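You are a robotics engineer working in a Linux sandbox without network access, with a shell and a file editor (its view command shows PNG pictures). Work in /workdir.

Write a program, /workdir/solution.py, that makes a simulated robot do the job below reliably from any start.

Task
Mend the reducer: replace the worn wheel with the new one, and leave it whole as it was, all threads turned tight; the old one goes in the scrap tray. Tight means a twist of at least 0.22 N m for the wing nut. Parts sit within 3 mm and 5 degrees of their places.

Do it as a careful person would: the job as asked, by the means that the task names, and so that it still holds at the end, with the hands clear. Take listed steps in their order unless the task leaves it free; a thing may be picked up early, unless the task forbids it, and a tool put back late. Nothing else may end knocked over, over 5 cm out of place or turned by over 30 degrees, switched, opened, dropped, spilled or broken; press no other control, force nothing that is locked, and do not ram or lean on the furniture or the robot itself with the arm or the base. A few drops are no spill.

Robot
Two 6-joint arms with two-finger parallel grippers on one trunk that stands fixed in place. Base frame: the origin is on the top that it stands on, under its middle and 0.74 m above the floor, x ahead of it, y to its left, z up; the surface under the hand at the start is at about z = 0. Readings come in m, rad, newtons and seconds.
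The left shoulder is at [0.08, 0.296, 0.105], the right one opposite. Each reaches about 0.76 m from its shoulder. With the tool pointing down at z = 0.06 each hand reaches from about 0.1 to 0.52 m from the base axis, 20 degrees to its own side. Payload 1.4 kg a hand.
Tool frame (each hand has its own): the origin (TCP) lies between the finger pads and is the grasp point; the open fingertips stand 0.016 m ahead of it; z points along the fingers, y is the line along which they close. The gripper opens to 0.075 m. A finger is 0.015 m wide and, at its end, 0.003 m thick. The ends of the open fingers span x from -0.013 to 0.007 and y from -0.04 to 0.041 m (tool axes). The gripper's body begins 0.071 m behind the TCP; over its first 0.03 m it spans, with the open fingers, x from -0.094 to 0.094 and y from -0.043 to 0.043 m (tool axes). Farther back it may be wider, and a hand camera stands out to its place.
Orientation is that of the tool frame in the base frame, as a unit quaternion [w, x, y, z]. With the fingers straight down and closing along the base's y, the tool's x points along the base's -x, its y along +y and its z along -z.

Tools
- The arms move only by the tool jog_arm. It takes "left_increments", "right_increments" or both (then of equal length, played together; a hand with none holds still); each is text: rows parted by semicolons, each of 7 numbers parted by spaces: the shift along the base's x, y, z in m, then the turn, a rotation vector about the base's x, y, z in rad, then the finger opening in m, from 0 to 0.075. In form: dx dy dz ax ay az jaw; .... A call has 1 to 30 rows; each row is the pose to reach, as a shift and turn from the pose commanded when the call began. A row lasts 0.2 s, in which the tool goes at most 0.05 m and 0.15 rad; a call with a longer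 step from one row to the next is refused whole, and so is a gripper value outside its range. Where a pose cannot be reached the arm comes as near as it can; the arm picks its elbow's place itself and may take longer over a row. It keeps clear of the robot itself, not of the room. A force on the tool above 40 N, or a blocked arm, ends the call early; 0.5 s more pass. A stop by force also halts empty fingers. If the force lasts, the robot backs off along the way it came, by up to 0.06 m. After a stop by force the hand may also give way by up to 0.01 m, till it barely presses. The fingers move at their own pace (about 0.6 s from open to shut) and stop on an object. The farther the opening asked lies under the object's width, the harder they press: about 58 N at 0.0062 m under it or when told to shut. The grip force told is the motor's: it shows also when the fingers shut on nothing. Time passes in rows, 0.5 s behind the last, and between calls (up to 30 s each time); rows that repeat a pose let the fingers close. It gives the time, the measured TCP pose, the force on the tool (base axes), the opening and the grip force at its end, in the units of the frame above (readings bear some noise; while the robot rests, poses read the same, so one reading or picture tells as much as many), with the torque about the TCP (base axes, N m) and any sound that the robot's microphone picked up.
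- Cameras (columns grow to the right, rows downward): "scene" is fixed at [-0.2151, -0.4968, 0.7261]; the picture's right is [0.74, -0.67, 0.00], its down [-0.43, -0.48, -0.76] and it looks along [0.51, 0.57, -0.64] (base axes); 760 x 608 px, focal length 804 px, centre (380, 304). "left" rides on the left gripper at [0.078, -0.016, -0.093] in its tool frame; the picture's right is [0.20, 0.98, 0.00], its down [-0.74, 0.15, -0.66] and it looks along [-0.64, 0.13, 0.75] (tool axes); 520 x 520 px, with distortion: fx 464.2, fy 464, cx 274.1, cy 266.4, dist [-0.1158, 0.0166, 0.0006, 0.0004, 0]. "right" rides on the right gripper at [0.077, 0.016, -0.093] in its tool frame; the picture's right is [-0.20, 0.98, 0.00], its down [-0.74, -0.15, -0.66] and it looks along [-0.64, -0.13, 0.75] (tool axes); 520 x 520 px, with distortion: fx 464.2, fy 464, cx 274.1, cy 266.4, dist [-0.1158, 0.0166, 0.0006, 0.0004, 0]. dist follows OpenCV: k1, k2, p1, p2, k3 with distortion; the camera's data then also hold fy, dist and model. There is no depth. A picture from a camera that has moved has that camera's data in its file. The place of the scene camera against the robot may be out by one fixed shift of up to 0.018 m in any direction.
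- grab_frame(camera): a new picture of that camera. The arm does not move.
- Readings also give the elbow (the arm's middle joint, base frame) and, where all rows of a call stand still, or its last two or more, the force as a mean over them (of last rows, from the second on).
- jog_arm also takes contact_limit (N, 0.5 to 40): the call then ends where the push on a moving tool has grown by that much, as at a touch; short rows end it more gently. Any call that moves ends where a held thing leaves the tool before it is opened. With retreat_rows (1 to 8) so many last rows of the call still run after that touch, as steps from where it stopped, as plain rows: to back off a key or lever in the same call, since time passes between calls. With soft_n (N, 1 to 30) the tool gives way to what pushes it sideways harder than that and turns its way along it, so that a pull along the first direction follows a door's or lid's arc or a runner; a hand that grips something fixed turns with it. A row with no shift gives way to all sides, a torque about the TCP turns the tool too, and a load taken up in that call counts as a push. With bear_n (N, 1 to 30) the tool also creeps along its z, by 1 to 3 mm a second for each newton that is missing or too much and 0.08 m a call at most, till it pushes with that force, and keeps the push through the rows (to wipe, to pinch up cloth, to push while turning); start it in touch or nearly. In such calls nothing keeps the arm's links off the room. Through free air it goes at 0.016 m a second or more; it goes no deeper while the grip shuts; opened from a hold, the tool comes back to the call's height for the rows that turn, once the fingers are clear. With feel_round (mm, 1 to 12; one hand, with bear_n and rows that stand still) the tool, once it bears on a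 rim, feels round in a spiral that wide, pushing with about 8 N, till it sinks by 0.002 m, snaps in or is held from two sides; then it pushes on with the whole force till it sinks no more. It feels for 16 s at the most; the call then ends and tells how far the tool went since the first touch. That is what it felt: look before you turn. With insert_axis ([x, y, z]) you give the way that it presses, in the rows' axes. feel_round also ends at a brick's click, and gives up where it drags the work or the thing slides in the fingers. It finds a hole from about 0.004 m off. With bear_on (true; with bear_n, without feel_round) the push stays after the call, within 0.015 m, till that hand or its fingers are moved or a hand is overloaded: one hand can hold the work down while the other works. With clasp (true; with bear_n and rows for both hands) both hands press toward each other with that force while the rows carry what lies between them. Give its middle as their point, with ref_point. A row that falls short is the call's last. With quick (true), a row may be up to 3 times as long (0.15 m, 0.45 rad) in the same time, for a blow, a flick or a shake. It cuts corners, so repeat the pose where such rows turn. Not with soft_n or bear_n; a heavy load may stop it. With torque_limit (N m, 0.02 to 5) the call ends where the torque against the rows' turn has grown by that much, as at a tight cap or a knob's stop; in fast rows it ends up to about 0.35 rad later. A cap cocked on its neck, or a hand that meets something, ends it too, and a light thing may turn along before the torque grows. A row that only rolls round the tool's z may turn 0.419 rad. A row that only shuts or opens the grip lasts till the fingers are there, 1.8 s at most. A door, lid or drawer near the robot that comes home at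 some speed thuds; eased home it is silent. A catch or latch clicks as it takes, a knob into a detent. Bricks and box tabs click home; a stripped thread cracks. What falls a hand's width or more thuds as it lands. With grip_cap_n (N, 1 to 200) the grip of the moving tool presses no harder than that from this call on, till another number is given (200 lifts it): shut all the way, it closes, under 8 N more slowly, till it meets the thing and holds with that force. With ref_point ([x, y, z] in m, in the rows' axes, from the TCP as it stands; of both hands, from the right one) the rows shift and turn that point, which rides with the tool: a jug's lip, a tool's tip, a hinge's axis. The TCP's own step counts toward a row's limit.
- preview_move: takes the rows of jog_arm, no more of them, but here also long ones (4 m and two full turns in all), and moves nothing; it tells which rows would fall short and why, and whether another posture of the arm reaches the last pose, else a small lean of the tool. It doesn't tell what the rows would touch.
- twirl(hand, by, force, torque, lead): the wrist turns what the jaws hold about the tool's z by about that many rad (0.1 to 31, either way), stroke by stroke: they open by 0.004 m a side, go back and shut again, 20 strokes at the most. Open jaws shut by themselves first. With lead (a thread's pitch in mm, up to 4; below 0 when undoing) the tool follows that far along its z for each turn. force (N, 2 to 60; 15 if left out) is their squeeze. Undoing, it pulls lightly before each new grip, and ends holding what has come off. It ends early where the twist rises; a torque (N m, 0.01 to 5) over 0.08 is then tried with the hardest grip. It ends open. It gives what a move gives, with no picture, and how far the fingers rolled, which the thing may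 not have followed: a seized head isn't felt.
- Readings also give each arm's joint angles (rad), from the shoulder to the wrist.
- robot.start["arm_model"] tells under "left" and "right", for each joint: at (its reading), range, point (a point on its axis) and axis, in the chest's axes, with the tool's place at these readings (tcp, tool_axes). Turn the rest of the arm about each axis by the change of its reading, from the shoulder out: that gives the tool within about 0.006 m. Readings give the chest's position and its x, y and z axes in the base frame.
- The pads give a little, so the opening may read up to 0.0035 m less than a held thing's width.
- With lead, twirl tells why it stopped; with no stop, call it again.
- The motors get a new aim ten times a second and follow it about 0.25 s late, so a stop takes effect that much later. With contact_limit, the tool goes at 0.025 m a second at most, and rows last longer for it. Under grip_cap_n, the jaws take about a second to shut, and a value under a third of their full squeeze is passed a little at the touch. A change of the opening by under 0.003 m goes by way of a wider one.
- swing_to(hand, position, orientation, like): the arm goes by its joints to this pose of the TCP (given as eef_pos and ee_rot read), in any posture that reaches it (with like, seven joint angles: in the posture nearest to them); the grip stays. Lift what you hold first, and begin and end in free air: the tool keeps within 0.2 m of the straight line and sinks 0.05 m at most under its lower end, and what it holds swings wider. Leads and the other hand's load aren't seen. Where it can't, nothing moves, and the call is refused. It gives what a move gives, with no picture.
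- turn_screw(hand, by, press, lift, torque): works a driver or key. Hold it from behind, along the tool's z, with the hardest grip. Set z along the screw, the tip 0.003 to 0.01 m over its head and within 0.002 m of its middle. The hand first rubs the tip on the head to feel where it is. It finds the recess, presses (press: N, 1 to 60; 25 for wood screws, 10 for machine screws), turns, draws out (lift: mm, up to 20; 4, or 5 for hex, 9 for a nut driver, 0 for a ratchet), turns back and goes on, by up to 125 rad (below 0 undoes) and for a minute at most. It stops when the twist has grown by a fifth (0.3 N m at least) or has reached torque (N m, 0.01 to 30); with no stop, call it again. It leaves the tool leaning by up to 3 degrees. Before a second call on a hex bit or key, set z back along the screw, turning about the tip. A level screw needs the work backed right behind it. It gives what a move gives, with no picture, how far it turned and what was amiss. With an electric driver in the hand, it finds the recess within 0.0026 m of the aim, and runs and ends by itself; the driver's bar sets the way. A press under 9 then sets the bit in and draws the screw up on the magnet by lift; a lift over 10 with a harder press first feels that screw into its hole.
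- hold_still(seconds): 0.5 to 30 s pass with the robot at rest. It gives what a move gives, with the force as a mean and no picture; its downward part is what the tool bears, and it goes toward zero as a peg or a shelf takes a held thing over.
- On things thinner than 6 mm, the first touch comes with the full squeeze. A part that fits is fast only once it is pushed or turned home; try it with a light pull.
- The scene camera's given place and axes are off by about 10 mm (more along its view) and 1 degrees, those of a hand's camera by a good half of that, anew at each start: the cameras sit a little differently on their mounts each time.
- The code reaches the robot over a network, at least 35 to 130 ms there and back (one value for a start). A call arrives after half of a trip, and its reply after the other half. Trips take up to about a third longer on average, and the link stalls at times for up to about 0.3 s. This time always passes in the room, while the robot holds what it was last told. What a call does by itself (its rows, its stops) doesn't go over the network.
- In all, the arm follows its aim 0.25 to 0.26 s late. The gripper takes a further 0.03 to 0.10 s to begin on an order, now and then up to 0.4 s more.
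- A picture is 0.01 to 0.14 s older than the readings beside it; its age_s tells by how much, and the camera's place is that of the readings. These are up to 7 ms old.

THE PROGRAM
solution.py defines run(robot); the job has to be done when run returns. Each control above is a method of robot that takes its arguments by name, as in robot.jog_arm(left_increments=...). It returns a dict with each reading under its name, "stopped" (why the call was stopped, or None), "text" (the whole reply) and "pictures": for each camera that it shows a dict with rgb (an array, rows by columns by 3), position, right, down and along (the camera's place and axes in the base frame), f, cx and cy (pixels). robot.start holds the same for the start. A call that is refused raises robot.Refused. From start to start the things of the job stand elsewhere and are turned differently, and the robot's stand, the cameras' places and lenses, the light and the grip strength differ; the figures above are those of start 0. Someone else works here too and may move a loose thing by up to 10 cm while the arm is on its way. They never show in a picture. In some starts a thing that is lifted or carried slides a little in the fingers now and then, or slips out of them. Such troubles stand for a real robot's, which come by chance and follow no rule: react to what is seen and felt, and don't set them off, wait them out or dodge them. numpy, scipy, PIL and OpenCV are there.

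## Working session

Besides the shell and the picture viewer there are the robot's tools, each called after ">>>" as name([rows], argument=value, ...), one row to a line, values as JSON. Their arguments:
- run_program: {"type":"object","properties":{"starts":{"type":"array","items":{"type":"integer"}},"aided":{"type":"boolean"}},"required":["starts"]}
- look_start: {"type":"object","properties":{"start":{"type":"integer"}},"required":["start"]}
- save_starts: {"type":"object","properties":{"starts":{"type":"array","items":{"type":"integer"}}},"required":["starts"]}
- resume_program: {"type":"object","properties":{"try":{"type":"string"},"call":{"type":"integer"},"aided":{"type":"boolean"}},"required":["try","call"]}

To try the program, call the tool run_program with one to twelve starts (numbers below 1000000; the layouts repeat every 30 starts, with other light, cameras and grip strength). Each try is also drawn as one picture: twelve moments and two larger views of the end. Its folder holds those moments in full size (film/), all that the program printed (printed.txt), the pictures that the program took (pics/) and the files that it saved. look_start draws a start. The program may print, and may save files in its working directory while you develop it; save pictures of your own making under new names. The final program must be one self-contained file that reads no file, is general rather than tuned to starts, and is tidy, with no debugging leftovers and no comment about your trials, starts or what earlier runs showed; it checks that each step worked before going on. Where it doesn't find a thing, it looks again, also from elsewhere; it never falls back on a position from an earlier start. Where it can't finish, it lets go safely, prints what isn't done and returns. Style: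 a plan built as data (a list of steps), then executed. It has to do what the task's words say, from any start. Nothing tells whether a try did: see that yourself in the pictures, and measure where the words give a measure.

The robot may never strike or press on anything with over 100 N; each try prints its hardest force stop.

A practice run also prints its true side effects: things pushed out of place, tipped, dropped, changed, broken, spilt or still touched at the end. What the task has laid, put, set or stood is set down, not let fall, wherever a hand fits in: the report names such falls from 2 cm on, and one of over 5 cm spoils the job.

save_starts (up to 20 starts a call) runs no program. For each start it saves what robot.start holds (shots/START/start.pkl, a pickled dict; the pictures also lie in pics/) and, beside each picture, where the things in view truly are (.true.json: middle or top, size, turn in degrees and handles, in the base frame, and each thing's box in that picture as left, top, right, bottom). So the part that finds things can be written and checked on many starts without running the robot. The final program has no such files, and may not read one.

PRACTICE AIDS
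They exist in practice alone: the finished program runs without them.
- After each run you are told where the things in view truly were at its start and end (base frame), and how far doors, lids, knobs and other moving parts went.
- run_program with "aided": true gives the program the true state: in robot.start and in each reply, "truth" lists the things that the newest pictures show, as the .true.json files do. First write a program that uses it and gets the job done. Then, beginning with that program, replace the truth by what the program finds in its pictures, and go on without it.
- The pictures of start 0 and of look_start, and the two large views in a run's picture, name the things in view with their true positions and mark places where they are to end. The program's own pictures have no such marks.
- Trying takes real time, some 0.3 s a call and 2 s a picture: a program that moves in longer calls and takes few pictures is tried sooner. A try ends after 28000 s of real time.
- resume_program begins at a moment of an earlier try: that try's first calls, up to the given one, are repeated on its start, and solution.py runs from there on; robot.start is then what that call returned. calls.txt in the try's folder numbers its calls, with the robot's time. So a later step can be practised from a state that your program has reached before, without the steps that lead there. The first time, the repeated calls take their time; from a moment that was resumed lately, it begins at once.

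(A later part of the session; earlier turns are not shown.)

>>> run_program(starts=[392,393,395,397,399,401,402,406,414,394,391,390])

```text
start 392: the program ran to its end; ended at 902 s after 707 calls; force stops 0; side effects: none; picture: runs/047_start392/film.png
truly, at the start (base frame, m): keyed shaft middle [0.22, 0.15, 0.047], turned -180.0 degrees; new wheel middle [0.108, -0.02, 0.016], turned -165.0 degrees; side cover middle [0.22, 0.15, 0.061], turned -90.0 degrees; wing nut middle [0.18, 0.19, 0.069], turned -90.0 degrees; wing nut middle [0.26, 0.11, 0.069], turned -90.0 degrees; scrap tray top [0.281, -0.206, 0.004], turned -91.0 degrees; scrap tray middle [0.281, -0.206, 0.018], turned -91.0 degrees; reducer housing middle [0.227, 0.14, 0.036], turned -90.0 degrees; leaflet middle [0.432, 0.109, 0.133], turned -91.0 degrees
truly, at the end (base frame, m): keyed shaft middle [0.22, 0.15, 0.047], turned 180.0 degrees; side cover middle [0.22, 0.15, 0.061], turned -90.0 degrees; wing nut middle [0.18, 0.19, 0.069], turned -85.0 degrees; wing nut middle [0.26, 0.11, 0.069], turned -87.0 degrees; worn wheel middle [0.281, -0.207, 0.02], turned 78.0 degrees; scrap tray top [0.281, -0.206, 0.004], turned -91.0 degrees; scrap tray middle [0.281, -0.206, 0.018], turned -91.0 degrees; reducer housing middle [0.227, 0.14, 0.036], turned -90.0 degrees; leaflet middle [0.432, 0.109, 0.133], turned -91.0 degrees
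fit the new wheel: the left hand does not get to its place
fit the new wheel: the left hand does not get to its place
The reducer is mended.

start 393: the program ran to its end; ended at 890 s after 621 calls; force stops 0; side effects: none; picture: runs/047_start393/film.png
truly, at the start (base frame, m): keyed shaft middle [0.17, 0.15, 0.047], turned -180.0 degrees; new wheel middle [0.247, 0.01, 0.016], turned 159.0 degrees; side cover middle [0.17, 0.15, 0.061], turned -90.0 degrees; wing nut middle [0.13, 0.19, 0.069], turned -90.0 degrees; wing nut middle [0.21, 0.11, 0.069], turned -90.0 degrees; scrap tray top [0.225, -0.121, 0.004], turned -98.0 degrees; reducer housing middle [0.177, 0.14, 0.036], turned -90.0 degrees; leaflet middle [0.456, 0.088, 0.133], turned -87.0 degrees; scrap tray middle [0.225, -0.121, 0.018], turned -98.0 degrees
truly, at the end (base frame, m): keyed shaft middle [0.171, 0.15, 0.047], turned -179.0 degrees; side cover middle [0.171, 0.15, 0.061], turned -89.0 degrees; wing nut middle [0.13, 0.189, 0.069], turned 76.0 degrees; wing nut middle [0.212, 0.111, 0.069], turned -94.0 degrees; worn wheel middle [0.223, -0.12, 0.02], turned 111.0 degrees; scrap tray top [0.225, -0.121, 0.004], turned -98.0 degrees; reducer housing middle [0.178, 0.141, 0.036], turned -89.0 degrees; scrap tray middle [0.225, -0.121, 0.018], turned -98.0 degrees; leaflet middle [0.456, 0.088, 0.133], turned -87.0 degrees
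The reducer is mended.

start 395: the program ran to its end; ended at 950 s after 635 calls; force stops 0; side effects: none; picture: runs/047_start395/film.png
truly, at the start (base frame, m): keyed shaft middle [0.22, -0.05, 0.047], turned -180.0 degrees; new wheel middle [0.108, 0.109, 0.016], turned 20.0 degrees; side cover middle [0.22, -0.05, 0.061], turned -90.0 degrees; wing nut middle [0.18, -0.01, 0.069], turned -90.0 degrees; wing nut middle [0.26, -0.09, 0.069], turned -90.0 degrees; scrap tray top [0.256, -0.239, 0.004], turned -19.0 degrees; scrap tray middle [0.256, -0.239, 0.018], turned -19.0 degrees; reducer housing middle [0.227, -0.06, 0.036], turned -90.0 degrees; leaflet middle [0.512, -0.098, 0.133], turned -101.0 degrees
truly, at the end (base frame, m): keyed shaft middle [0.22, -0.05, 0.047], turned 180.0 degrees; new wheel middle [0.22, -0.05, 0.034], turned 180.0 degrees; side cover middle [0.22, -0.05, 0.061], turned -90.0 degrees; wing nut middle [0.18, -0.01, 0.069], turned 29.0 degrees; wing nut middle [0.26, -0.09, 0.069], turned 174.0 degrees; worn wheel middle [0.253, -0.24, 0.02], turned 141.0 degrees; scrap tray top [0.256, -0.239, 0.004], turned -19.0 degrees; scrap tray middle [0.256, -0.239, 0.018], turned -19.0 degrees; reducer housing middle [0.227, -0.059, 0.036], turned -90.0 degrees; leaflet middle [0.512, -0.098, 0.133], turned -101.0 degrees
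put on the second wing nut: the second wing nut does not come off
The reducer is mended.

start 397: the program ran to its end; ended at 830 s after 757 calls; force stops 0; side effects: none; picture: runs/047_start397/film.png
truly, at the start (base frame, m): keyed shaft middle [0.22, 0.15, 0.047], turned -180.0 degrees; new wheel middle [0.085, 0.09, 0.016], turned 47.0 degrees; side cover middle [0.22, 0.15, 0.061], turned -90.0 degrees; wing nut middle [0.18, 0.19, 0.069], turned -90.0 degrees; wing nut middle [0.26, 0.11, 0.069], turned -90.0 degrees; scrap tray top [0.203, -0.103, 0.004], turned -73.0 degrees; leaflet middle [0.473, 0.246, 0.133], turned -104.0 degrees; reducer housing middle [0.227, 0.14, 0.036], turned -90.0 degrees; scrap tray middle [0.203, -0.103, 0.018], turned -73.0 degrees
truly, at the end (base frame, m): keyed shaft middle [0.22, 0.15, 0.047], turned 180.0 degrees; side cover middle [0.22, 0.15, 0.061], turned -90.0 degrees; wing nut middle [0.18, 0.19, 0.069], turned 97.0 degrees; wing nut middle [0.26, 0.11, 0.069], turned 92.0 degrees; worn wheel middle [0.202, -0.104, 0.02], turned 146.0 degrees; scrap tray top [0.203, -0.103, 0.004], turned -73.0 degrees; reducer housing middle [0.227, 0.141, 0.036], turned -90.0 degrees; leaflet middle [0.473, 0.246, 0.133], turned -104.0 degrees; scrap tray middle [0.203, -0.103, 0.018], turned -73.0 degrees
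fit the new wheel: the reducer is not where it was
fit the new wheel: the left hand does not get to its place
fit the new wheel: the left hand does not get to its place
The reducer is mended.

start 399: the program ran to its end; ended at 786 s after 604 calls; force stops 0; side effects: none; picture: runs/047_start399/film.png
truly, at the start (base frame, m): keyed shaft middle [0.22, 0.15, 0.047], turned -180.0 degrees; new wheel middle [0.098, 0.16, 0.016], turned 131.0 degrees; side cover middle [0.22, 0.15, 0.061], turned -90.0 degrees; wing nut middle [0.18, 0.19, 0.069], turned -90.0 degrees; wing nut middle [0.26, 0.11, 0.069], turned -90.0 degrees; scrap tray top [0.177, -0.079, 0.004], turned 141.0 degrees; leaflet middle [0.503, 0.209, 0.133], turned -104.0 degrees; reducer housing middle [0.227, 0.14, 0.036], turned -90.0 degrees; scrap tray middle [0.177, -0.079, 0.018], turned 141.0 degrees
truly, at the end (base frame, m): keyed shaft middle [0.22, 0.15, 0.047], turned 180.0 degrees; side cover middle [0.22, 0.15, 0.061], turned -90.0 degrees; wing nut middle [0.18, 0.19, 0.069], turned 95.0 degrees; wing nut middle [0.26, 0.11, 0.069], turned -84.0 degrees; worn wheel middle [0.177, -0.08, 0.02], turned 151.0 degrees; scrap tray top [0.177, -0.079, 0.004], turned 141.0 degrees; reducer housing middle [0.227, 0.14, 0.036], turned -90.0 degrees; scrap tray middle [0.177, -0.079, 0.018], turned 141.0 degrees; leaflet middle [0.503, 0.209, 0.133], turned -104.0 degrees
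The reducer is mended.

start 401: the program ran to its end; ended at 876 s after 635 calls; force stops 0; side effects: none; picture: runs/047_start401/film.png
truly, at the start (base frame, m): keyed shaft middle [0.17, 0.2, 0.047], turned -180.0 degrees; new wheel middle [0.141, 0.01, 0.016], turned -69.0 degrees; side cover middle [0.17, 0.2, 0.061], turned -90.0 degrees; wing nut middle [0.13, 0.24, 0.069], turned -90.0 degrees; wing nut middle [0.21, 0.16, 0.069], turned -90.0 degrees; scrap tray top [0.289, -0.135, 0.004], turned -74.0 degrees; leaflet middle [0.406, 0.234, 0.133], turned -100.0 degrees; reducer housing middle [0.177, 0.19, 0.036], turned -90.0 degrees; scrap tray middle [0.289, -0.135, 0.018], turned -74.0 degrees
truly, at the end (base frame, m): keyed shaft middle [0.175, 0.189, 0.047], turned 169.0 degrees; side cover middle [0.175, 0.189, 0.061], turned -101.0 degrees; wing nut middle [0.144, 0.236, 0.069], turned 63.0 degrees; wing nut middle [0.207, 0.142, 0.069], turned -105.0 degrees; worn wheel middle [0.289, -0.133, 0.02], turned -84.0 degrees; leaflet middle [0.406, 0.234, 0.133], turned -100.0 degrees; reducer housing middle [0.18, 0.179, 0.036], turned -101.0 degrees; scrap tray middle [0.289, -0.135, 0.018], turned -74.0 degrees
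fit the spacer: the spacer is not where it was
The reducer is mended.

start 402: the program ran to its end; ended at 830 s after 587 calls; force stops 0; side effects: none; picture: runs/047_start402/film.png
truly, at the start (base frame, m): keyed shaft middle [0.22, 0.15, 0.047], turned -180.0 degrees; new wheel middle [0.256, -0.017, 0.016], turned -101.0 degrees; side cover middle [0.22, 0.15, 0.061], turned -90.0 degrees; wing nut middle [0.18, 0.19, 0.069], turned -90.0 degrees; wing nut middle [0.26, 0.11, 0.069], turned -90.0 degrees; scrap tray top [0.226, -0.175, 0.004], turned -95.0 degrees; leaflet middle [0.432, 0.176, 0.133], turned -89.0 degrees; reducer housing middle [0.227, 0.14, 0.036], turned -90.0 degrees; scrap tray middle [0.226, -0.175, 0.018], turned -95.0 degrees
truly, at the end (base frame, m): keyed shaft middle [0.22, 0.15, 0.047], turned 180.0 degrees; side cover middle [0.22, 0.15, 0.061], turned -90.0 degrees; wing nut middle [0.18, 0.19, 0.069], turned -84.0 degrees; wing nut middle [0.26, 0.11, 0.069], turned -86.0 degrees; worn wheel middle [0.228, -0.178, 0.02], turned 94.0 degrees; scrap tray top [0.226, -0.175, 0.004], turned -95.0 degrees; scrap tray middle [0.226, -0.175, 0.018], turned -95.0 degrees; reducer housing middle [0.227, 0.14, 0.036], turned -90.0 degrees; leaflet middle [0.432, 0.176, 0.133], turned -89.0 degrees
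The reducer is mended.

start 406: the program ran to its end; ended at 808 s after 599 calls; force stops 0; side effects: none; picture: runs/047_start406/film.png
truly, at the start (base frame, m): keyed shaft middle [0.22, 0.15, 0.047], turned -180.0 degrees; new wheel middle [0.282, 0.0, 0.016], turned 49.0 degrees; side cover middle [0.22, 0.15, 0.061], turned -90.0 degrees; wing nut middle [0.18, 0.19, 0.069], turned -90.0 degrees; wing nut middle [0.26, 0.11, 0.069], turned -90.0 degrees; scrap tray middle [0.311, -0.201, 0.018], turned -91.0 degrees; leaflet middle [0.491, 0.252, 0.133], turned -74.0 degrees; reducer housing middle [0.227, 0.14, 0.036], turned -90.0 degrees
truly, at the end (base frame, m): keyed shaft middle [0.22, 0.15, 0.047], turned -180.0 degrees; side cover middle [0.22, 0.15, 0.061], turned -90.0 degrees; wing nut middle [0.18, 0.19, 0.069], turned 83.0 degrees; wing nut middle [0.26, 0.11, 0.069], turned 91.0 degrees; worn wheel middle [0.313, -0.2, 0.02], turned 89.0 degrees; scrap tray top [0.311, -0.201, 0.004], turned -91.0 degrees; scrap tray middle [0.311, -0.201, 0.018], turned -91.0 degrees; reducer housing middle [0.227, 0.14, 0.036], turned -90.0 degrees; leaflet middle [0.491, 0.252, 0.133], turned -74.0 degrees
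The reducer is mended.

start 414: the program ran to its end; ended at 830 s after 580 calls; force stops 0; side effects: none; picture: runs/047_start414/film.png
truly, at the start (base frame, m): keyed shaft middle [0.22, 0.15, 0.047], turned -180.0 degrees; new wheel middle [0.141, -0.003, 0.016], turned 110.0 degrees; side cover middle [0.22, 0.15, 0.061], turned -90.0 degrees; wing nut middle [0.18, 0.19, 0.069], turned -90.0 degrees; wing nut middle [0.26, 0.11, 0.069], turned -90.0 degrees; reducer housing middle [0.227, 0.14, 0.036], turned -90.0 degrees; leaflet middle [0.431, 0.116, 0.133], turned -89.0 degrees; scrap tray middle [0.214, -0.205, 0.018], turned -106.0 degrees
truly, at the end (base frame, m): keyed shaft middle [0.22, 0.15, 0.047], turned -180.0 degrees; side cover middle [0.22, 0.15, 0.061], turned -90.0 degrees; wing nut middle [0.18, 0.19, 0.069], turned 97.0 degrees; wing nut middle [0.26, 0.11, 0.069], turned -82.0 degrees; worn wheel middle [0.212, -0.205, 0.02], turned 83.0 degrees; scrap tray middle [0.214, -0.205, 0.018], turned -106.0 degrees; reducer housing middle [0.227, 0.14, 0.036], turned -90.0 degrees; leaflet middle [0.431, 0.116, 0.133], turned -89.0 degrees
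The reducer is mended.

start 394: the program ran to its end; ended at 807 s after 552 calls; force stops 0; side effects: none; picture: runs/047_start394/film.png
truly, at the start (base frame, m): keyed shaft middle [0.22, -0.15, 0.047], turned -180.0 degrees; new wheel middle [0.051, -0.132, 0.016], turned -146.0 degrees; side cover middle [0.22, -0.15, 0.061], turned -90.0 degrees; wing nut middle [0.18, -0.11, 0.069], turned -90.0 degrees; wing nut middle [0.26, -0.19, 0.069], turned -90.0 degrees; scrap tray top [0.114, -0.508, 0.004], turned -87.0 degrees; leaflet middle [0.462, -0.235, 0.133], turned -89.0 degrees; reducer housing middle [0.227, -0.16, 0.036], turned -90.0 degrees; scrap tray middle [0.114, -0.508, 0.018], turned -87.0 degrees
truly, at the end (base frame, m): keyed shaft middle [0.22, -0.15, 0.047], turned 180.0 degrees; side cover middle [0.22, -0.15, 0.061], turned -90.0 degrees; wing nut middle [0.18, -0.11, 0.069], turned 15.0 degrees; wing nut middle [0.26, -0.19, 0.069], turned 165.0 degrees; worn wheel middle [0.112, -0.507, 0.02], turned 73.0 degrees; scrap tray top [0.114, -0.508, 0.004], turned -87.0 degrees; reducer housing middle [0.227, -0.16, 0.036], turned -90.0 degrees; scrap tray middle [0.114, -0.508, 0.018], turned -87.0 degrees; leaflet middle [0.462, -0.235, 0.133], turned -89.0 degrees
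The reducer is mended.

start 391: the program ran to its end; ended at 875 s after 625 calls; force stops 0; side effects: none; picture: runs/047_start391/film.png
truly, at the start (base frame, m): keyed shaft middle [0.22, 0.05, 0.047], turned -180.0 degrees; new wheel middle [0.057, -0.101, 0.016], turned -148.0 degrees; side cover middle [0.22, 0.05, 0.061], turned -90.0 degrees; wing nut middle [0.18, 0.09, 0.069], turned -90.0 degrees; wing nut middle [0.26, 0.01, 0.069], turned -90.0 degrees; leaflet middle [0.518, 0.091, 0.133], turned -95.0 degrees; scrap tray middle [0.203, -0.211, 0.018], turned -95.0 degrees; reducer housing middle [0.227, 0.04, 0.036], turned -90.0 degrees
truly, at the end (base frame, m): keyed shaft middle [0.22, 0.05, 0.047], turned -180.0 degrees; side cover middle [0.22, 0.05, 0.061], turned -90.0 degrees; wing nut middle [0.18, 0.09, 0.069], turned 71.0 degrees; wing nut middle [0.26, 0.01, 0.069], turned 82.0 degrees; worn wheel middle [0.205, -0.211, 0.02], turned 154.0 degrees; scrap tray middle [0.203, -0.211, 0.018], turned -95.0 degrees; reducer housing middle [0.227, 0.04, 0.036], turned -90.0 degrees; leaflet middle [0.518, 0.091, 0.133], turned -95.0 degrees
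The reducer is mended.

start 390: the program ran to its end; ended at 778 s after 569 calls; force stops 0; side effects: none; picture: runs/047_start390/film.png
truly, at the start (base frame, m): keyed shaft middle [0.22, 0.15, 0.047], turned -180.0 degrees; new wheel middle [0.069, 0.161, 0.016], turned 97.0 degrees; side cover middle [0.22, 0.15, 0.061], turned -90.0 degrees; wing nut middle [0.18, 0.19, 0.069], turned -90.0 degrees; wing nut middle [0.26, 0.11, 0.069], turned -90.0 degrees; scrap tray top [0.194, -0.069, 0.004], turned 83.0 degrees; leaflet middle [0.49, 0.27, 0.133], turned -88.0 degrees; reducer housing middle [0.227, 0.14, 0.036], turned -90.0 degrees; scrap tray middle [0.194, -0.069, 0.018], turned 83.0 degrees
truly, at the end (base frame, m): keyed shaft middle [0.22, 0.15, 0.047], turned 180.0 degrees; side cover middle [0.22, 0.15, 0.061], turned -90.0 degrees; wing nut middle [0.18, 0.19, 0.069], turned 84.0 degrees; wing nut middle [0.26, 0.11, 0.069], turned 88.0 degrees; worn wheel middle [0.193, -0.07, 0.02], turned 163.0 degrees; scrap tray top [0.194, -0.069, 0.004], turned 83.0 degrees; reducer housing middle [0.227, 0.14, 0.036], turned -90.0 degrees; leaflet middle [0.49, 0.27, 0.133], turned -88.0 degrees; scrap tray middle [0.194, -0.069, 0.018], turned 83.0 degrees
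fit the new wheel: the new wheel has tipped in the fingers
The reducer is mended.
```

```bash
cd /workdir && cat src/h_job.py
```

```text
# ---------------------------------------------------------------- handling the parts

ROCKING = DEG * np.array([1.2, -1.2, 2.5, -2.5, 4.5, -4.5])
TIGHT = 0.52            # N m as the mean of two readings, of which the wrist's own friction makes about 0.1
WINDUP = 2.0            # N m per radian at most, once a nut bears on the cover

Leg = namedtuple("Leg", "cost grip goal carrier")


class Fitter(Bench):
    """Takes, carries, fits and screws the parts.  `gripped` is the width of what the fingers hold.
    While that is a nut, `wrist` is the hand's yaw, which ranges over a half turn from `stroke`.
    `key` is the side of the shaft that bore the key, and `shaft_turn` how far it has been knocked round.
    `home` is where the reducer stood, if it had to be moved."""

    gripped = stroke = wrist = key = shaft_turn = home = None

    # choosing grips and ways

    def strain(self, arm, part, T, carrier):
        """For each of YAWS, how awkward it is for an arm to hold a part that stands at T."""
        strain, postures = np.full(len(YAWS), np.inf), {}
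        mounted = carrier is self.reducer
        if mounted and arm is not self.main:
            return strain
        heights = self.table.heights([self.bulk, *self.besides(part)], 6)
        for k, yaw in enumerate(YAWS):
            grip = part.grip_pose(T, yaw)
            q, points = arm.joints_for(grip), np.r_[apply(grip, hand_points(part.opening + 8)), arm.wrist_points(grip)]
            if q is None or abs(q[5]) > arm.chain.range[5, 1] - 0.15:
                continue
            if arm.joints_for(raised(grip, part.peg + 3 - T[2, 3] if mounted else 32)) is None:
                continue
            squeeze = 0 if mounted else max(0, 6 - self.clearance(points, heights))
            if squeeze < 14:
                strain[k], postures[k] = q[5] ** 2 + 0.4 * squeeze + 5 * part.failures(yaw), q
        order = sorted(postures, key=lambda k: postures[k][5])
        for side in (order[len(order) // 2:], order[:len(order) // 2][::-1]) if arm is self.arm else ():
            while side and (rows := arm.barred([postures[k] for k in side], part.opening + 8)):
                strain[side[rows[0]]], side = np.inf, side[rows[0] + 1:]
        return strain + 2 * (np.isinf(np.roll(strain, 1)) | np.isinf(np.roll(strain, -1)))

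    def easiest(self, part, start, goals, carrier, before, after):
        """The easiest leg from a pose to one of the goals, given the strains at both ends."""
        def along(strain, T):
            return strain[np.round((yaw_of(T) + part.grips) / YAWS[1]).astype(int) % len(YAWS)]
        costs = np.array([along(before, start) + along(after, goal) for goal in goals])
        goal, grip = np.unravel_index(np.argmin(costs), costs.shape)
        return Leg(costs[goal, grip], part.grips[grip], goals[goal], carrier)

    def free_places(self, part, arms):
        """Places near the reducer.  A light part goes farther out, to the middle of the arm's reach
        and clear of the ways that the heavy ones take."""
        places, hub, cover = self.table.places, self.reducer.at[:3, 3], self.cover
        liking = -0.1 * np.abs(norm(places - hub) - (270 if part.light else 0))
        if part.light:
            parked = next(self.free_places(cover, [self.main]), cover.at) if cover.carrier else cover.at
            ways = np.vstack([np.linspace(hub, end[:3, 3], 10) for end in (self.tray.at, self.new.at, parked)])
            liking += 0.3 * np.minimum(norm(places[..., None, :] - ways).min(-1), 135)
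            liking -= 0.25 * np.maximum(np.abs(norm(places[..., :2] - self.arm.foot) - 275) - 20, 0)
        return self.table.free_places(part.radius, self.besides(part), arms, liking)

    def next_leg(self, part, goals, carrier):
        """How the arm in use brings a part to one of the goals, or else to a place on the table
        from which it can be brought there.  Without goals, any free place will do."""
        arm = self.arm
        here = self.strain(arm, part, part.at, part.carrier)
        ends = {other: self.strain(other, part, goals[0], carrier) for other in self.arms} if goals else {arm: None}
        if goals and (leg := self.easiest(part, part.at, goals, carrier, here, ends[arm])).cost < np.inf:
            return leg
        for other in sorted(ends, key=lambda other: other is not arm):
            if np.isinf(here).all() or goals and np.isinf(ends[other]).all():
                continue
            least, best = np.inf, None
            for rank, place in enumerate(self.free_places(part, {arm, other})):
                down = self.strain(arm, part, place, None)
                up = down if other is arm else self.strain(other, part, place, None)
                for yaw in YAWS:
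                    leg = self.easiest(part, part.at, [turned(place, yaw)], None, here, down)
                    onward = self.easiest(part, leg.goal, goals, carrier, up, ends[other]).cost if goals else 0
                    if leg.cost + onward + 0.5 * rank < least:
                        least, best = leg.cost + onward + 0.5 * rank, leg
                if least < here.min() + 2:
                    break
            if best:
                return best
        return None

    def first_clear(self, part, holds):
        """Of some (cost, tool pose, width) for holding a part, the cheapest that the hand can get to,
        if need be with less of a margin."""
        arm, heights = self.arm, self.table.heights(self.besides(part), 4) + 0.1
        closer = self.table.heights(self.besides(part), 0 if part.light else 4) + 0.1 - np.minimum(self.table.slope, 40)
        for obstacles, (_, T, width) in itertools.product([heights, closer], sorted(holds, key=lambda hold: hold[0])):
            jaw, poses = part.clear_of(width), [raised(T, 25), T @ pose([0, 0, -25]), T]
            points = hand_points(jaw)
            points = points[(np.abs(points[:, 1]) > jaw / 2) | (points[:, 2] < -55)]
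            room = min(self.clearance(apply(P, points), obstacles) for P in poses)
            if room > (3 if part.toppled else -1) and self.clearance(arm.wrist_points(T), heights) > 0:
                inward = pose(np.r_[-15 * heading(arm.bearing(T)), 0])
                path = [arm.joints_for(P) for P in poses + [inward @ P for P in poses]]
                if all(q is not None for q in path) and not arm.barred(path, jaw):
                    part.failed.append(yaw_of(T))
                    return T, width
        raise Trouble(f"the hand has no room for the {part.name}")

    def awkwardness(self, T):
        """A cost for how far the wrist is rolled, and the tool leans, in pose T."""
        return 0.1 * wrap(yaw_of(T) - self.arm.bearing(T)) ** 2 + 0.5 * (np.pi - lean_of(T)) ** 2

    # taking

    def check_mounted(self, part):
        if not self.inspect(part):
            raise Trouble(f"the {part.name} is not to be seen in the reducer")

    def grasp(self, part, grip):
        """Shut the fingers on a part, with the hand at yaw `grip` against it."""
        def target(above):
            return raised(part.grip_pose(part.at, yaw_of(part.at) + grip), above)
        arm, mounted = self.arm, part.carrier is self.reducer
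        part.failed.append(yaw_of(target(0)))
        self.travel(target(max(part.peg - part.at[2, 3] - 10, 25) if mounted else 25),
                    part.opening + (0 if mounted else 8), within=2)
        for above in (12, 0):
            shot = self.arm.snap()
            if mounted:
                self.align(shot)
            elif not self.follow(shot, part):
                raise Trouble(f"the {part.name} is not where it was")
            arm.go(target(above), pace=8, within=1.2 if above else 0.7)
        self.shut(part, part.width)

    def shut(self, part, width):
        self.arm.go(width - 6.5, free=False)
        if abs(self.arm.width - width) > 2.5:
            raise Trouble(f"the fingers missed the {part.name}")
        self.gripped = width
        part.failed.clear()

    def check_hold(self, shot):
        """Measure how the held part sits in the fingers; it may have slid down or tipped."""
        def merit(fit):
            return fit.score - 0.04 * abs((inv(pads) @ fit.at @ inv(part.at) @ pads)[0, 3])
        arm, part = self.arm, self.held
        axes, pads = arm.at[:3, :3], arm.at @ pose([0, 0, PADS])
        guesses = [pads @ pose([0, 0, slid], rot([0, tipped * DEG, 0])) @ inv(pads) @ part.at
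                   for slid in (-3, 0, 3, 6, 9) for tipped in range(-20, 21, 5)]
        snug = refined([(shot, ())], part.shape, part.at, (0.7, 0.7, 0.7, 0.5, 0.7, 1.5), axes)
        loose = max((refined([(shot, ())], part.shape, T, (1.2, 1, 2, 1.5, 4, 3), axes, (6, 4, 3, 3, 2, 2))
                     for T in likely_poses(shot, part.shape, guesses, (), 24, 5)), key=merit)
        fit = loose if merit(loose) > merit(snug) + 0.06 else snug
        if fit.score < 0.4 and not part.fallen or abs(arm.width - self.gripped) > 2.5:
            raise Trouble(f"the {part.name} has slipped")
        if not part.fallen:
            part.put(fit.at, arm)

    def carrying(self, T):
        """The tool's pose that brings the held part to T."""
        return T @ inv(self.held.local)

    def feed(self, T, slack, floor=-np.inf):
        """Slide the held part along its peg to T, rocking it if it catches.
        Tells whether it came within `slack` of there, or of the height `floor` that stops it."""
        def arrived():
            return abs(self.held.at[2, 3] - max(T[2, 3], floor)) < slack
        self.arm.go(self.carrying(T), pace=4, free=False)
        for start, end in zip(np.r_[0, ROCKING], ROCKING):
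            if arrived():
                break
            turns = np.linspace(start, end, int(abs(end - start) / (0.5 * DEG)) + 2)[1:]
            self.arm.go(*[self.carrying(turned(T, turn)) for turn in turns], free=False)
        return arrived()

    def draw_off(self):
        """Lift the held part straight off its peg."""
        part = self.held
        base = upright(*(self.reducer.at @ part.seat)[:2, 3], 0, yaw_of(part.at))
        first = min(part.at[2, 3] + 8, part.peg + 3)
        for z in np.linspace(first, part.peg + 3, int((part.peg + 3 - first) / 12) + 2):
            if not self.feed(raised(base, z), 5):
                raise Trouble(f"the {part.name} does not come off")

    def take(self, part, grip):
        arm, mounted = self.arm, part.carrier is self.reducer
        self.grasp(part, grip)
        hand = inv(self.reducer.at) @ arm.at
        self.put(part, part.at, arm)
        part.local[1, 3], arm.load = 0, part.weight * UP
        if mounted:
            self.draw_off()
        else:
            arm.go(raised(arm.at, 12), pace=5, free=False)
        shot = self.arm.snap()
        self.check_hold(shot)
        if mounted and part is self.worn and self.key is None:
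            self.key = yaw_of(hand @ part.local) + keyway_turn(shot, part.at)
            self.new.seat = turned(self.new.seat, self.key)

    # putting

    def release(self, part):
        """Ease the pressure, open the fingers and lift them clear of a part."""
        self.arm.load = np.zeros(3)
        self.arm.go(part.clear_of(self.gripped) if part.fallen else part.opening, free=False)
        self.arm.go(self.arm.leaning(raised(self.arm.at, 55 if part.fallen else 28)), pace=8)

    def let_go(self, carrier):
        part = self.held
        self.put(part, part.at if part.fallen else level(part.at), carrier)
        self.release(part)

    def set_down(self, goal, carrier):
        """Stand the held part on the table or in the tray."""
        arm, part = self.arm, self.held
        if carrier:
            if not self.see(carrier):
                raise Trouble(f"the {carrier.name} is not where it was")
            goal = pose(carrier.at[:3, 3] + 4 * UP, goal[:3, :3])
        self.travel(self.carrying(raised(goal, 12)), within=2.5)
        self.check_hold(self.arm.snap())
        for depth in (3, 6, 9, 12):
            arm.go(arm.leaning(self.carrying(raised(goal, -depth))), pace=4, free=False)
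            if part.at[2, 3] > goal[2, 3] - depth + 2.3:
                break
        if abs(part.at[2, 3] - goal[2, 3]) > 8:
            raise Trouble(f"the {part.name} finds no footing")
        self.let_go(carrier)
        if not (part.fallen or self.follow(self.arm.snap(), part) or self.see(part)):
            raise Trouble(f"the {part.name} does not stand where it was put")

    def slide_on(self, goal):
        """Thread the held part on its peg and lower it as far as it goes."""
        def target(z, shift=(0, 0)):
            onto_key = self.shaft_turn if part is self.new and z > 37 else 0
            return self.reducer.at @ upright(*part.seat[:2, 3] + shift, z, yaw + onto_key)
        arm, part, yaw = self.arm, self.held, yaw_of(inv(self.reducer.at) @ goal)
        self.travel(self.carrying(target(part.peg + 16)))
        for shift in ((0, 0), (0.9, 0.5), (-0.9, 0.5), (0, -1)):
            for within in (1.0, 0.5):
                shot = self.arm.snap()
                self.check_hold(shot)
                if lean_of(pose(R=DOWN) @ part.local) > 7 * DEG:
                    raise Trouble(f"the {part.name} has tipped in the fingers")
                self.align(shot)
                arm.go(self.carrying(target(part.peg + 3, shift)), within=within)
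            heights = np.linspace(part.peg - 5, part.rest - 4, int((part.peg - part.rest - 2) / 7) + 2)
            if (all(self.feed(target(z), 4.2) for z in heights[:-1])
                    and self.feed(target(heights[-1]), 1.5, part.rest)):
                self.let_go(self.reducer)
                shot = self.arm.snap()
                self.align(shot)
                if not self.on_peg(shot, part):
                    self.check_mounted(part)
                return
            self.draw_off()
        raise Trouble(f"the {part.name} does not go on")

    def lay_down(self):
        """Put the held part on a free place, as nearly upright as the hand can turn it."""
        part, holds = self.held, []
        for rank, place in enumerate(self.free_places(part, [self.arm])):
            for yaw, pitch in itertools.product(YAWS[::2], range(-45, 46, 5)):
                T = part.lying(place[:3, 3], (hand_pose(0, 0, 0, yaw, pitch * DEG) @ part.local)[:3, :3])
                tool = self.carrying(T)
                steady = any(low <= lean_of(T) / DEG <= high for low, high in part.steady)
                cost = 1.5 * lean_of(T) + (0 if steady else 3) + self.awkwardness(tool) + 0.03 * rank
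                holds.append((cost + part.failures(yaw), tool, self.gripped))
        tool, _ = self.first_clear(part, holds)
        self.set_down(tool @ part.local, None)
        part.failed.clear()

    def leaning_holds(self, part):
        """The ways of taking a part across its spans, as (cost, tool pose, width).  A light part can
        also be pinched askew, and by the corners of the fingertips where the ground keeps them up."""
        ground, rolls = apply(part.at, part.hull)[:, 2].min(), (-0.4, -0.2, 0, 0.2, 0.4) if part.light else [0]
        for span in part.spans:
            tips = box((-8, 6), np.array([-1, 1]) * (part.clear_of(span.width) / 2 + 3), [TIP])
            for yaw, pitch, roll in itertools.product(span.yaws, DEG * np.array(span.pitches), rolls):
                T = part.at @ hand_pose(0, 0, span.height, yaw, pitch) @ pose(R=rot([roll, 0, 0])) @ pose([0, 0, -PADS])
                lift = max(0, max(ground, 0) - apply(T, tips)[:, 2].min()) if part.light else 0
                if lean_of(T) > 130 * DEG and lift < 8:
                    cost = abs(pitch) - 0.6 * min(abs(pitch), 0.7) + 3 * abs(roll) + self.awkwardness(T)
                    yield cost + part.failures(yaw_of(T)), raised(T, lift), span.width

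    def stand_up(self, part):
        """With a leaning hand, take a part that has fallen or stands in a cramped place,
        and put it on a free place as nearly upright as may be."""
        arm = self.arm
        T, width = self.first_clear(part, self.leaning_holds(part))
        self.travel(T @ pose([0, 0, -25]), part.clear_of(width), within=2)
        grip, shot = inv(part.at) @ T, arm.snap()
        fit = self.match(shot, part, [part.at], [2] * 6, 30, part.all_round if lean_of(part.at) > 8 * DEG else None)
        if fit.score > (SEEN if part.light else GLIMPSED):
            part.put(fit.at)
        part.fallen = part.fallen or part.light
        for back in (12, 0):
            arm.go(part.at @ grip @ pose([0, 0, -back]), pace=8, within=1.5)
        self.shut(part, width)
        self.put(part, arm.at @ inv(grip), arm)
        arm.load = part.weight * UP
        arm.go(arm.leaning(raised(arm.at, 25)), pace=5, free=False)
        self.lay_down()

    def move(self, part, goals, carrier):
        """Make one leg of a part's way to one of the goals."""
        leg = self.next_leg(part, goals, carrier)
        other = next(arm for arm in self.arms if arm is not self.arm)
        if not leg and other.distance(part.at) < REACH + 30 and part.carrier is not self.reducer:
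            self.use(other)
            leg = self.see(part) and self.next_leg(part, goals, carrier)
        if part.carrier is not self.reducer and (not leg or len(part.failed) in (2, 3)):
            self.locate(part, self.arm_for(part.at, None))
            return self.stand_up(part)
        if not leg:
            raise Trouble(f"no arm can move the {part.name}")
        if not leg.carrier and not self.vacant(leg.goal, part.radius):
            raise Trouble(f"the place for the {part.name} is taken")
        self.take(part, leg.grip)
        if leg.carrier is self.reducer:
            self.slide_on(leg.goal)
        else:
            self.set_down(leg.goal, leg.carrier)

    def bring(self, part, arrived, carrier=None, places=()):
        """Move a part, leg by leg, till it has arrived: at one of these places in a carrier, else on the table."""
        for _ in range(8):
            self.locate(part, carrier and self.arm_for(carrier.at, self.main))
            if part.fallen and not arrived():
                self.stand_up(part)
            elif not arrived():
                self.move(part, [carrier.at @ place for place in places], carrier)
            if arrived():
                return
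        raise Trouble(f"the {part.name} does not get to its place")

    # screwing

    def stroke_for(self, nut):
        """The hand's least yaw in the easiest half turn that it can give a nut; None if it has no room."""
        strain = self.strain(self.main, nut, self.reducer.at @ nut.seat, self.reducer)
        totals = sum(np.roll(strain, -k) for k in range(len(YAWS) // 2 + 1))
        return YAWS[np.argmin(totals)] if np.isfinite(totals).any() else None

    def grip_nut(self, nut):
        self.check_mounted(nut)
        self.stroke = self.stroke_for(nut)
        if self.stroke is None:
            raise Trouble(f"the hand has no room to turn the {nut.name}")
        self.wrist = self.stroke + (yaw_of(nut.at) - self.stroke) % np.pi
        self.grasp(nut, self.wrist - yaw_of(nut.at))

    def spin(self, nut, angle, press=0.0):
        """Turn a gripped nut counterclockwise by `angle`, with a new grip after each half turn."""
        def arc(turn, rise=0.0, sink=0.0):
            shares = np.linspace(0, 1, int(abs(turn) / 0.4) + 2)[1:]
            poses = [nut.grip_pose(raised(nut.at, s * rise - sink), self.wrist + s * turn) for s in shares]
            self.wrist += turn
            return poses

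        def room():
            return np.clip(angle, self.stroke - self.wrist, self.stroke + np.pi - self.wrist)
        while abs(angle) > 0.02:
            regrip = [nut.opening, *arc(-np.sign(angle) * np.pi), nut.width - 6.5] if abs(room()) < 0.01 else []
            turn = room()
            rise = np.clip(nut.local[2, 3] + LEAD * turn / (2 * np.pi), nut.seat[2, 3], nut.rest) - nut.local[2, 3]
            self.arm.go(*regrip, *arc(turn, rise, press), quick=True, free=False)
            nut.put(turned(raised(nut.at, rise), turn), self.reducer)
            angle -= turn
            if abs(self.arm.width - nut.width) > 3:
                raise Trouble(f"the fingers lost the {nut.name}")

    # sliding the reducer

    def roomier_place(self):
        """The nearest clear place for the reducer at which both nuts are farther from the arm's foot."""
        def nearest_nut(shift):
            return min(self.main.distance(pose(shift) @ nut.at) for nut in self.nuts)
        room = self.table.room(self.table.heights([trunk(), self.tray, self.new], 0) == 0)
        corners = apply(self.reducer.at, np.vstack(self.reducer.shape.bodies))
        shifts = [shift for shift in box(range(-90, 91, 5), range(-90, 91, 5), [0])
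                  if nearest_nut(shift) > max(148, nearest_nut(0 * UP) + 8)]
        return self.reducer.at[:3, 3] + min(
            shifts, key=lambda shift: norm(shift) - 2 * min(25, room[self.table.cells(corners + shift)].min()))

    def slide_reducer(self, place, slack):
        """Slide the closed reducer to within `slack` of a place, by the boss of its cover
        and bearing a part of its weight."""
        arm, reducer, cover = self.main, self.reducer, self.cover
        for _ in range(4):
            self.check_mounted(cover)
            way = place - reducer.at[:3, 3]
            if norm(way) < slack:
                return
            strain = sum(self.strain(arm, cover, pose(share * way) @ cover.at, reducer) for share in (0, 1))
            self.grasp(cover, self.easiest(cover, cover.at, [cover.at], reducer, strain, strain).grip)
            grip, stood, aim, moved, going = arm.at, reducer.at, np.zeros(3), np.zeros(3), True
            arm.load = 12 * UP + 14 * unit(way)
            while going and moved @ unit(way) < norm(way) + 2.5 and norm(aim - moved) < 30:
                left = way + 4 * unit(way) - moved
                aim += unit(left) * min(norm(left), 10)
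                going = arm.go(pose(aim) @ grip, pace=3, free=False)
                moved = gap(arm.at, grip)[:3] * [1, 1, 0]
                reducer.put(pose(moved - 3 * unit(way)) @ stood)
            arm.load = np.zeros(3)
            arm.go(reducer.at @ inv(stood) @ grip, pace=8, free=False)
            self.release(cover)
            if not going:
                cover.failed.append(yaw_of(grip))
        raise Trouble("the reducer does not slide")

    # the steps

    def make_room(self):
        """If the hand would meet its own arm in turning a nut, slide the reducer outward."""
        for _ in range(3):
            self.check_mounted(self.cover)
            if all(self.stroke_for(nut) is not None for nut in self.nuts):
                return
            self.home = self.reducer.at[:3, 3] if self.home is None else self.home
            self.slide_reducer(self.roomier_place(), 4)

    def slide_back(self):
        if self.home is not None:
            self.slide_reducer(self.home, 12)

    def lay_aside(self, part):
        self.bring(part, lambda: not part.carrier and not part.fallen)

    def unscrew(self, nut):
        if nut.carrier is self.reducer:
            self.grip_nut(nut)
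            turns = (nut.rest - nut.local[2, 3]) / LEAD + 0.6
            for _ in range(2):
                self.spin(nut, np.pi * turns)
                self.align(self.arm.snap())
            self.release(nut)
        self.lay_aside(nut)

    def scrap(self, part):
        """Set a part down in the tray.  If it has fallen in and cannot be taken again, it stays as it lies."""
        def inside():
            return np.all(np.abs(apply(inv(self.tray.at) @ part.at, part.hull)) < (63, 78, 75))
        self.locate(self.tray)
        try:
            self.bring(part, lambda: part.carrier is self.tray and inside(), self.tray,
                       [upright(0, 0, 4, yaw) for yaw in YAWS])
        except Trouble:
            if self.held or not (part.fallen and inside()):
                raise
            self.recover()
            if not (self.survey(part) and inside()):
                raise

    def fit(self, part):
        places = [turned(part.seat, turn) for turn in (YAWS if part in self.nuts else [0])]
        self.bring(part, lambda: self.seated(part), self.reducer, places)

    def fit_wheel(self, part):
        """Look whether the key on the shaft is still where it was, and fit a wheel."""
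        self.use(self.main)
        facing = wrap(yaw_of(self.reducer.at @ part.seat) + np.pi - self.main.bearing(self.reducer.at))
        shot = self.view(raised(self.reducer.at, 50), np.clip(facing, -1.4, 1.4), 85)
        turn = key_turn(shot, self.reducer.at @ part.seat) if abs(facing) < 2 and self.sight(shot) else 0
        self.shaft_turn = turn if abs(turn) > ROCKING.max() else 0
        self.fit(part)

    def screw_tight(self, nut):
        """Run a nut down till it is nearly home, then turn on by small steps till it is tight."""
        self.grip_nut(nut)
        for _ in range(6):
            turns = (nut.local[2, 3] - nut.seat[2, 3]) / LEAD - 0.6
            if turns < 0.4:
                break
            self.spin(nut, -2 * np.pi * min(turns, 2), 1.5 * (nut.local[2, 3] > nut.rest - 1))
            counted, shot = nut.local, self.arm.snap()
            self.align(shot)
            if not self.on_peg(shot, nut) or nut.local[2, 3] < counted[2, 3] + 1:
                nut.local = counted
        else:
            raise Trouble(f"the {nut.name} does not take the thread")
        highest = [0, 0]
        for _ in range(70):
            self.spin(nut, -max((TIGHT - max(highest)) / WINDUP, 0.08))
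            highest = sorted([*highest, self.arm.twist])[1:]
            if np.mean(highest) >= TIGHT:
                break
        self.release(nut)
        self.check_mounted(nut)
        if np.mean(highest) < TIGHT or nut.local[2, 3] > nut.seat[2, 3] + 1.5:
            raise Trouble(f"the {nut.name} is not tight")

    def recover(self):
        """After a mishap: put down what is still held, and get the hand clear."""
        arm, part = self.arm, self.held
        if part:
            arm.go(arm.jaw, free=False)
            peg = self.reducer.at @ part.seat
            threaded = norm(part.at[:2, 3] - peg[:2, 3]) < 5 and part.at[2, 3] < part.peg - 2
            if abs(arm.width - self.gripped) > 4:
                part.fallen, over_peg = True, norm(part.at[:2, 3] - peg[:2, 3]) < 15
                self.put(part, level(part.at), self.reducer if over_peg and part.light else None)
            elif threaded:
                for z in np.arange(part.at[2, 3] - 4, part.rest - 8, -6):
                    if not self.feed(upright(*peg[:2, 3], z, yaw_of(part.at)), 4.2, part.rest):
                        break
                self.let_go(self.reducer)
            else:
                self.lay_down()
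        if arm:
            arm.load = np.zeros(3)
            arm.go(min(max(arm.jaw, arm.width + 8), 75), free=False)
            if not arm.aim_known:
                arm.back_out()
            self.travel(hand_pose(*arm.at[:2, 3], max(arm.at[2, 3], 115), yaw_of(arm.at)))

    def give_up(self):
        self.recover()
        if self.arm:
            self.withdraw()
```

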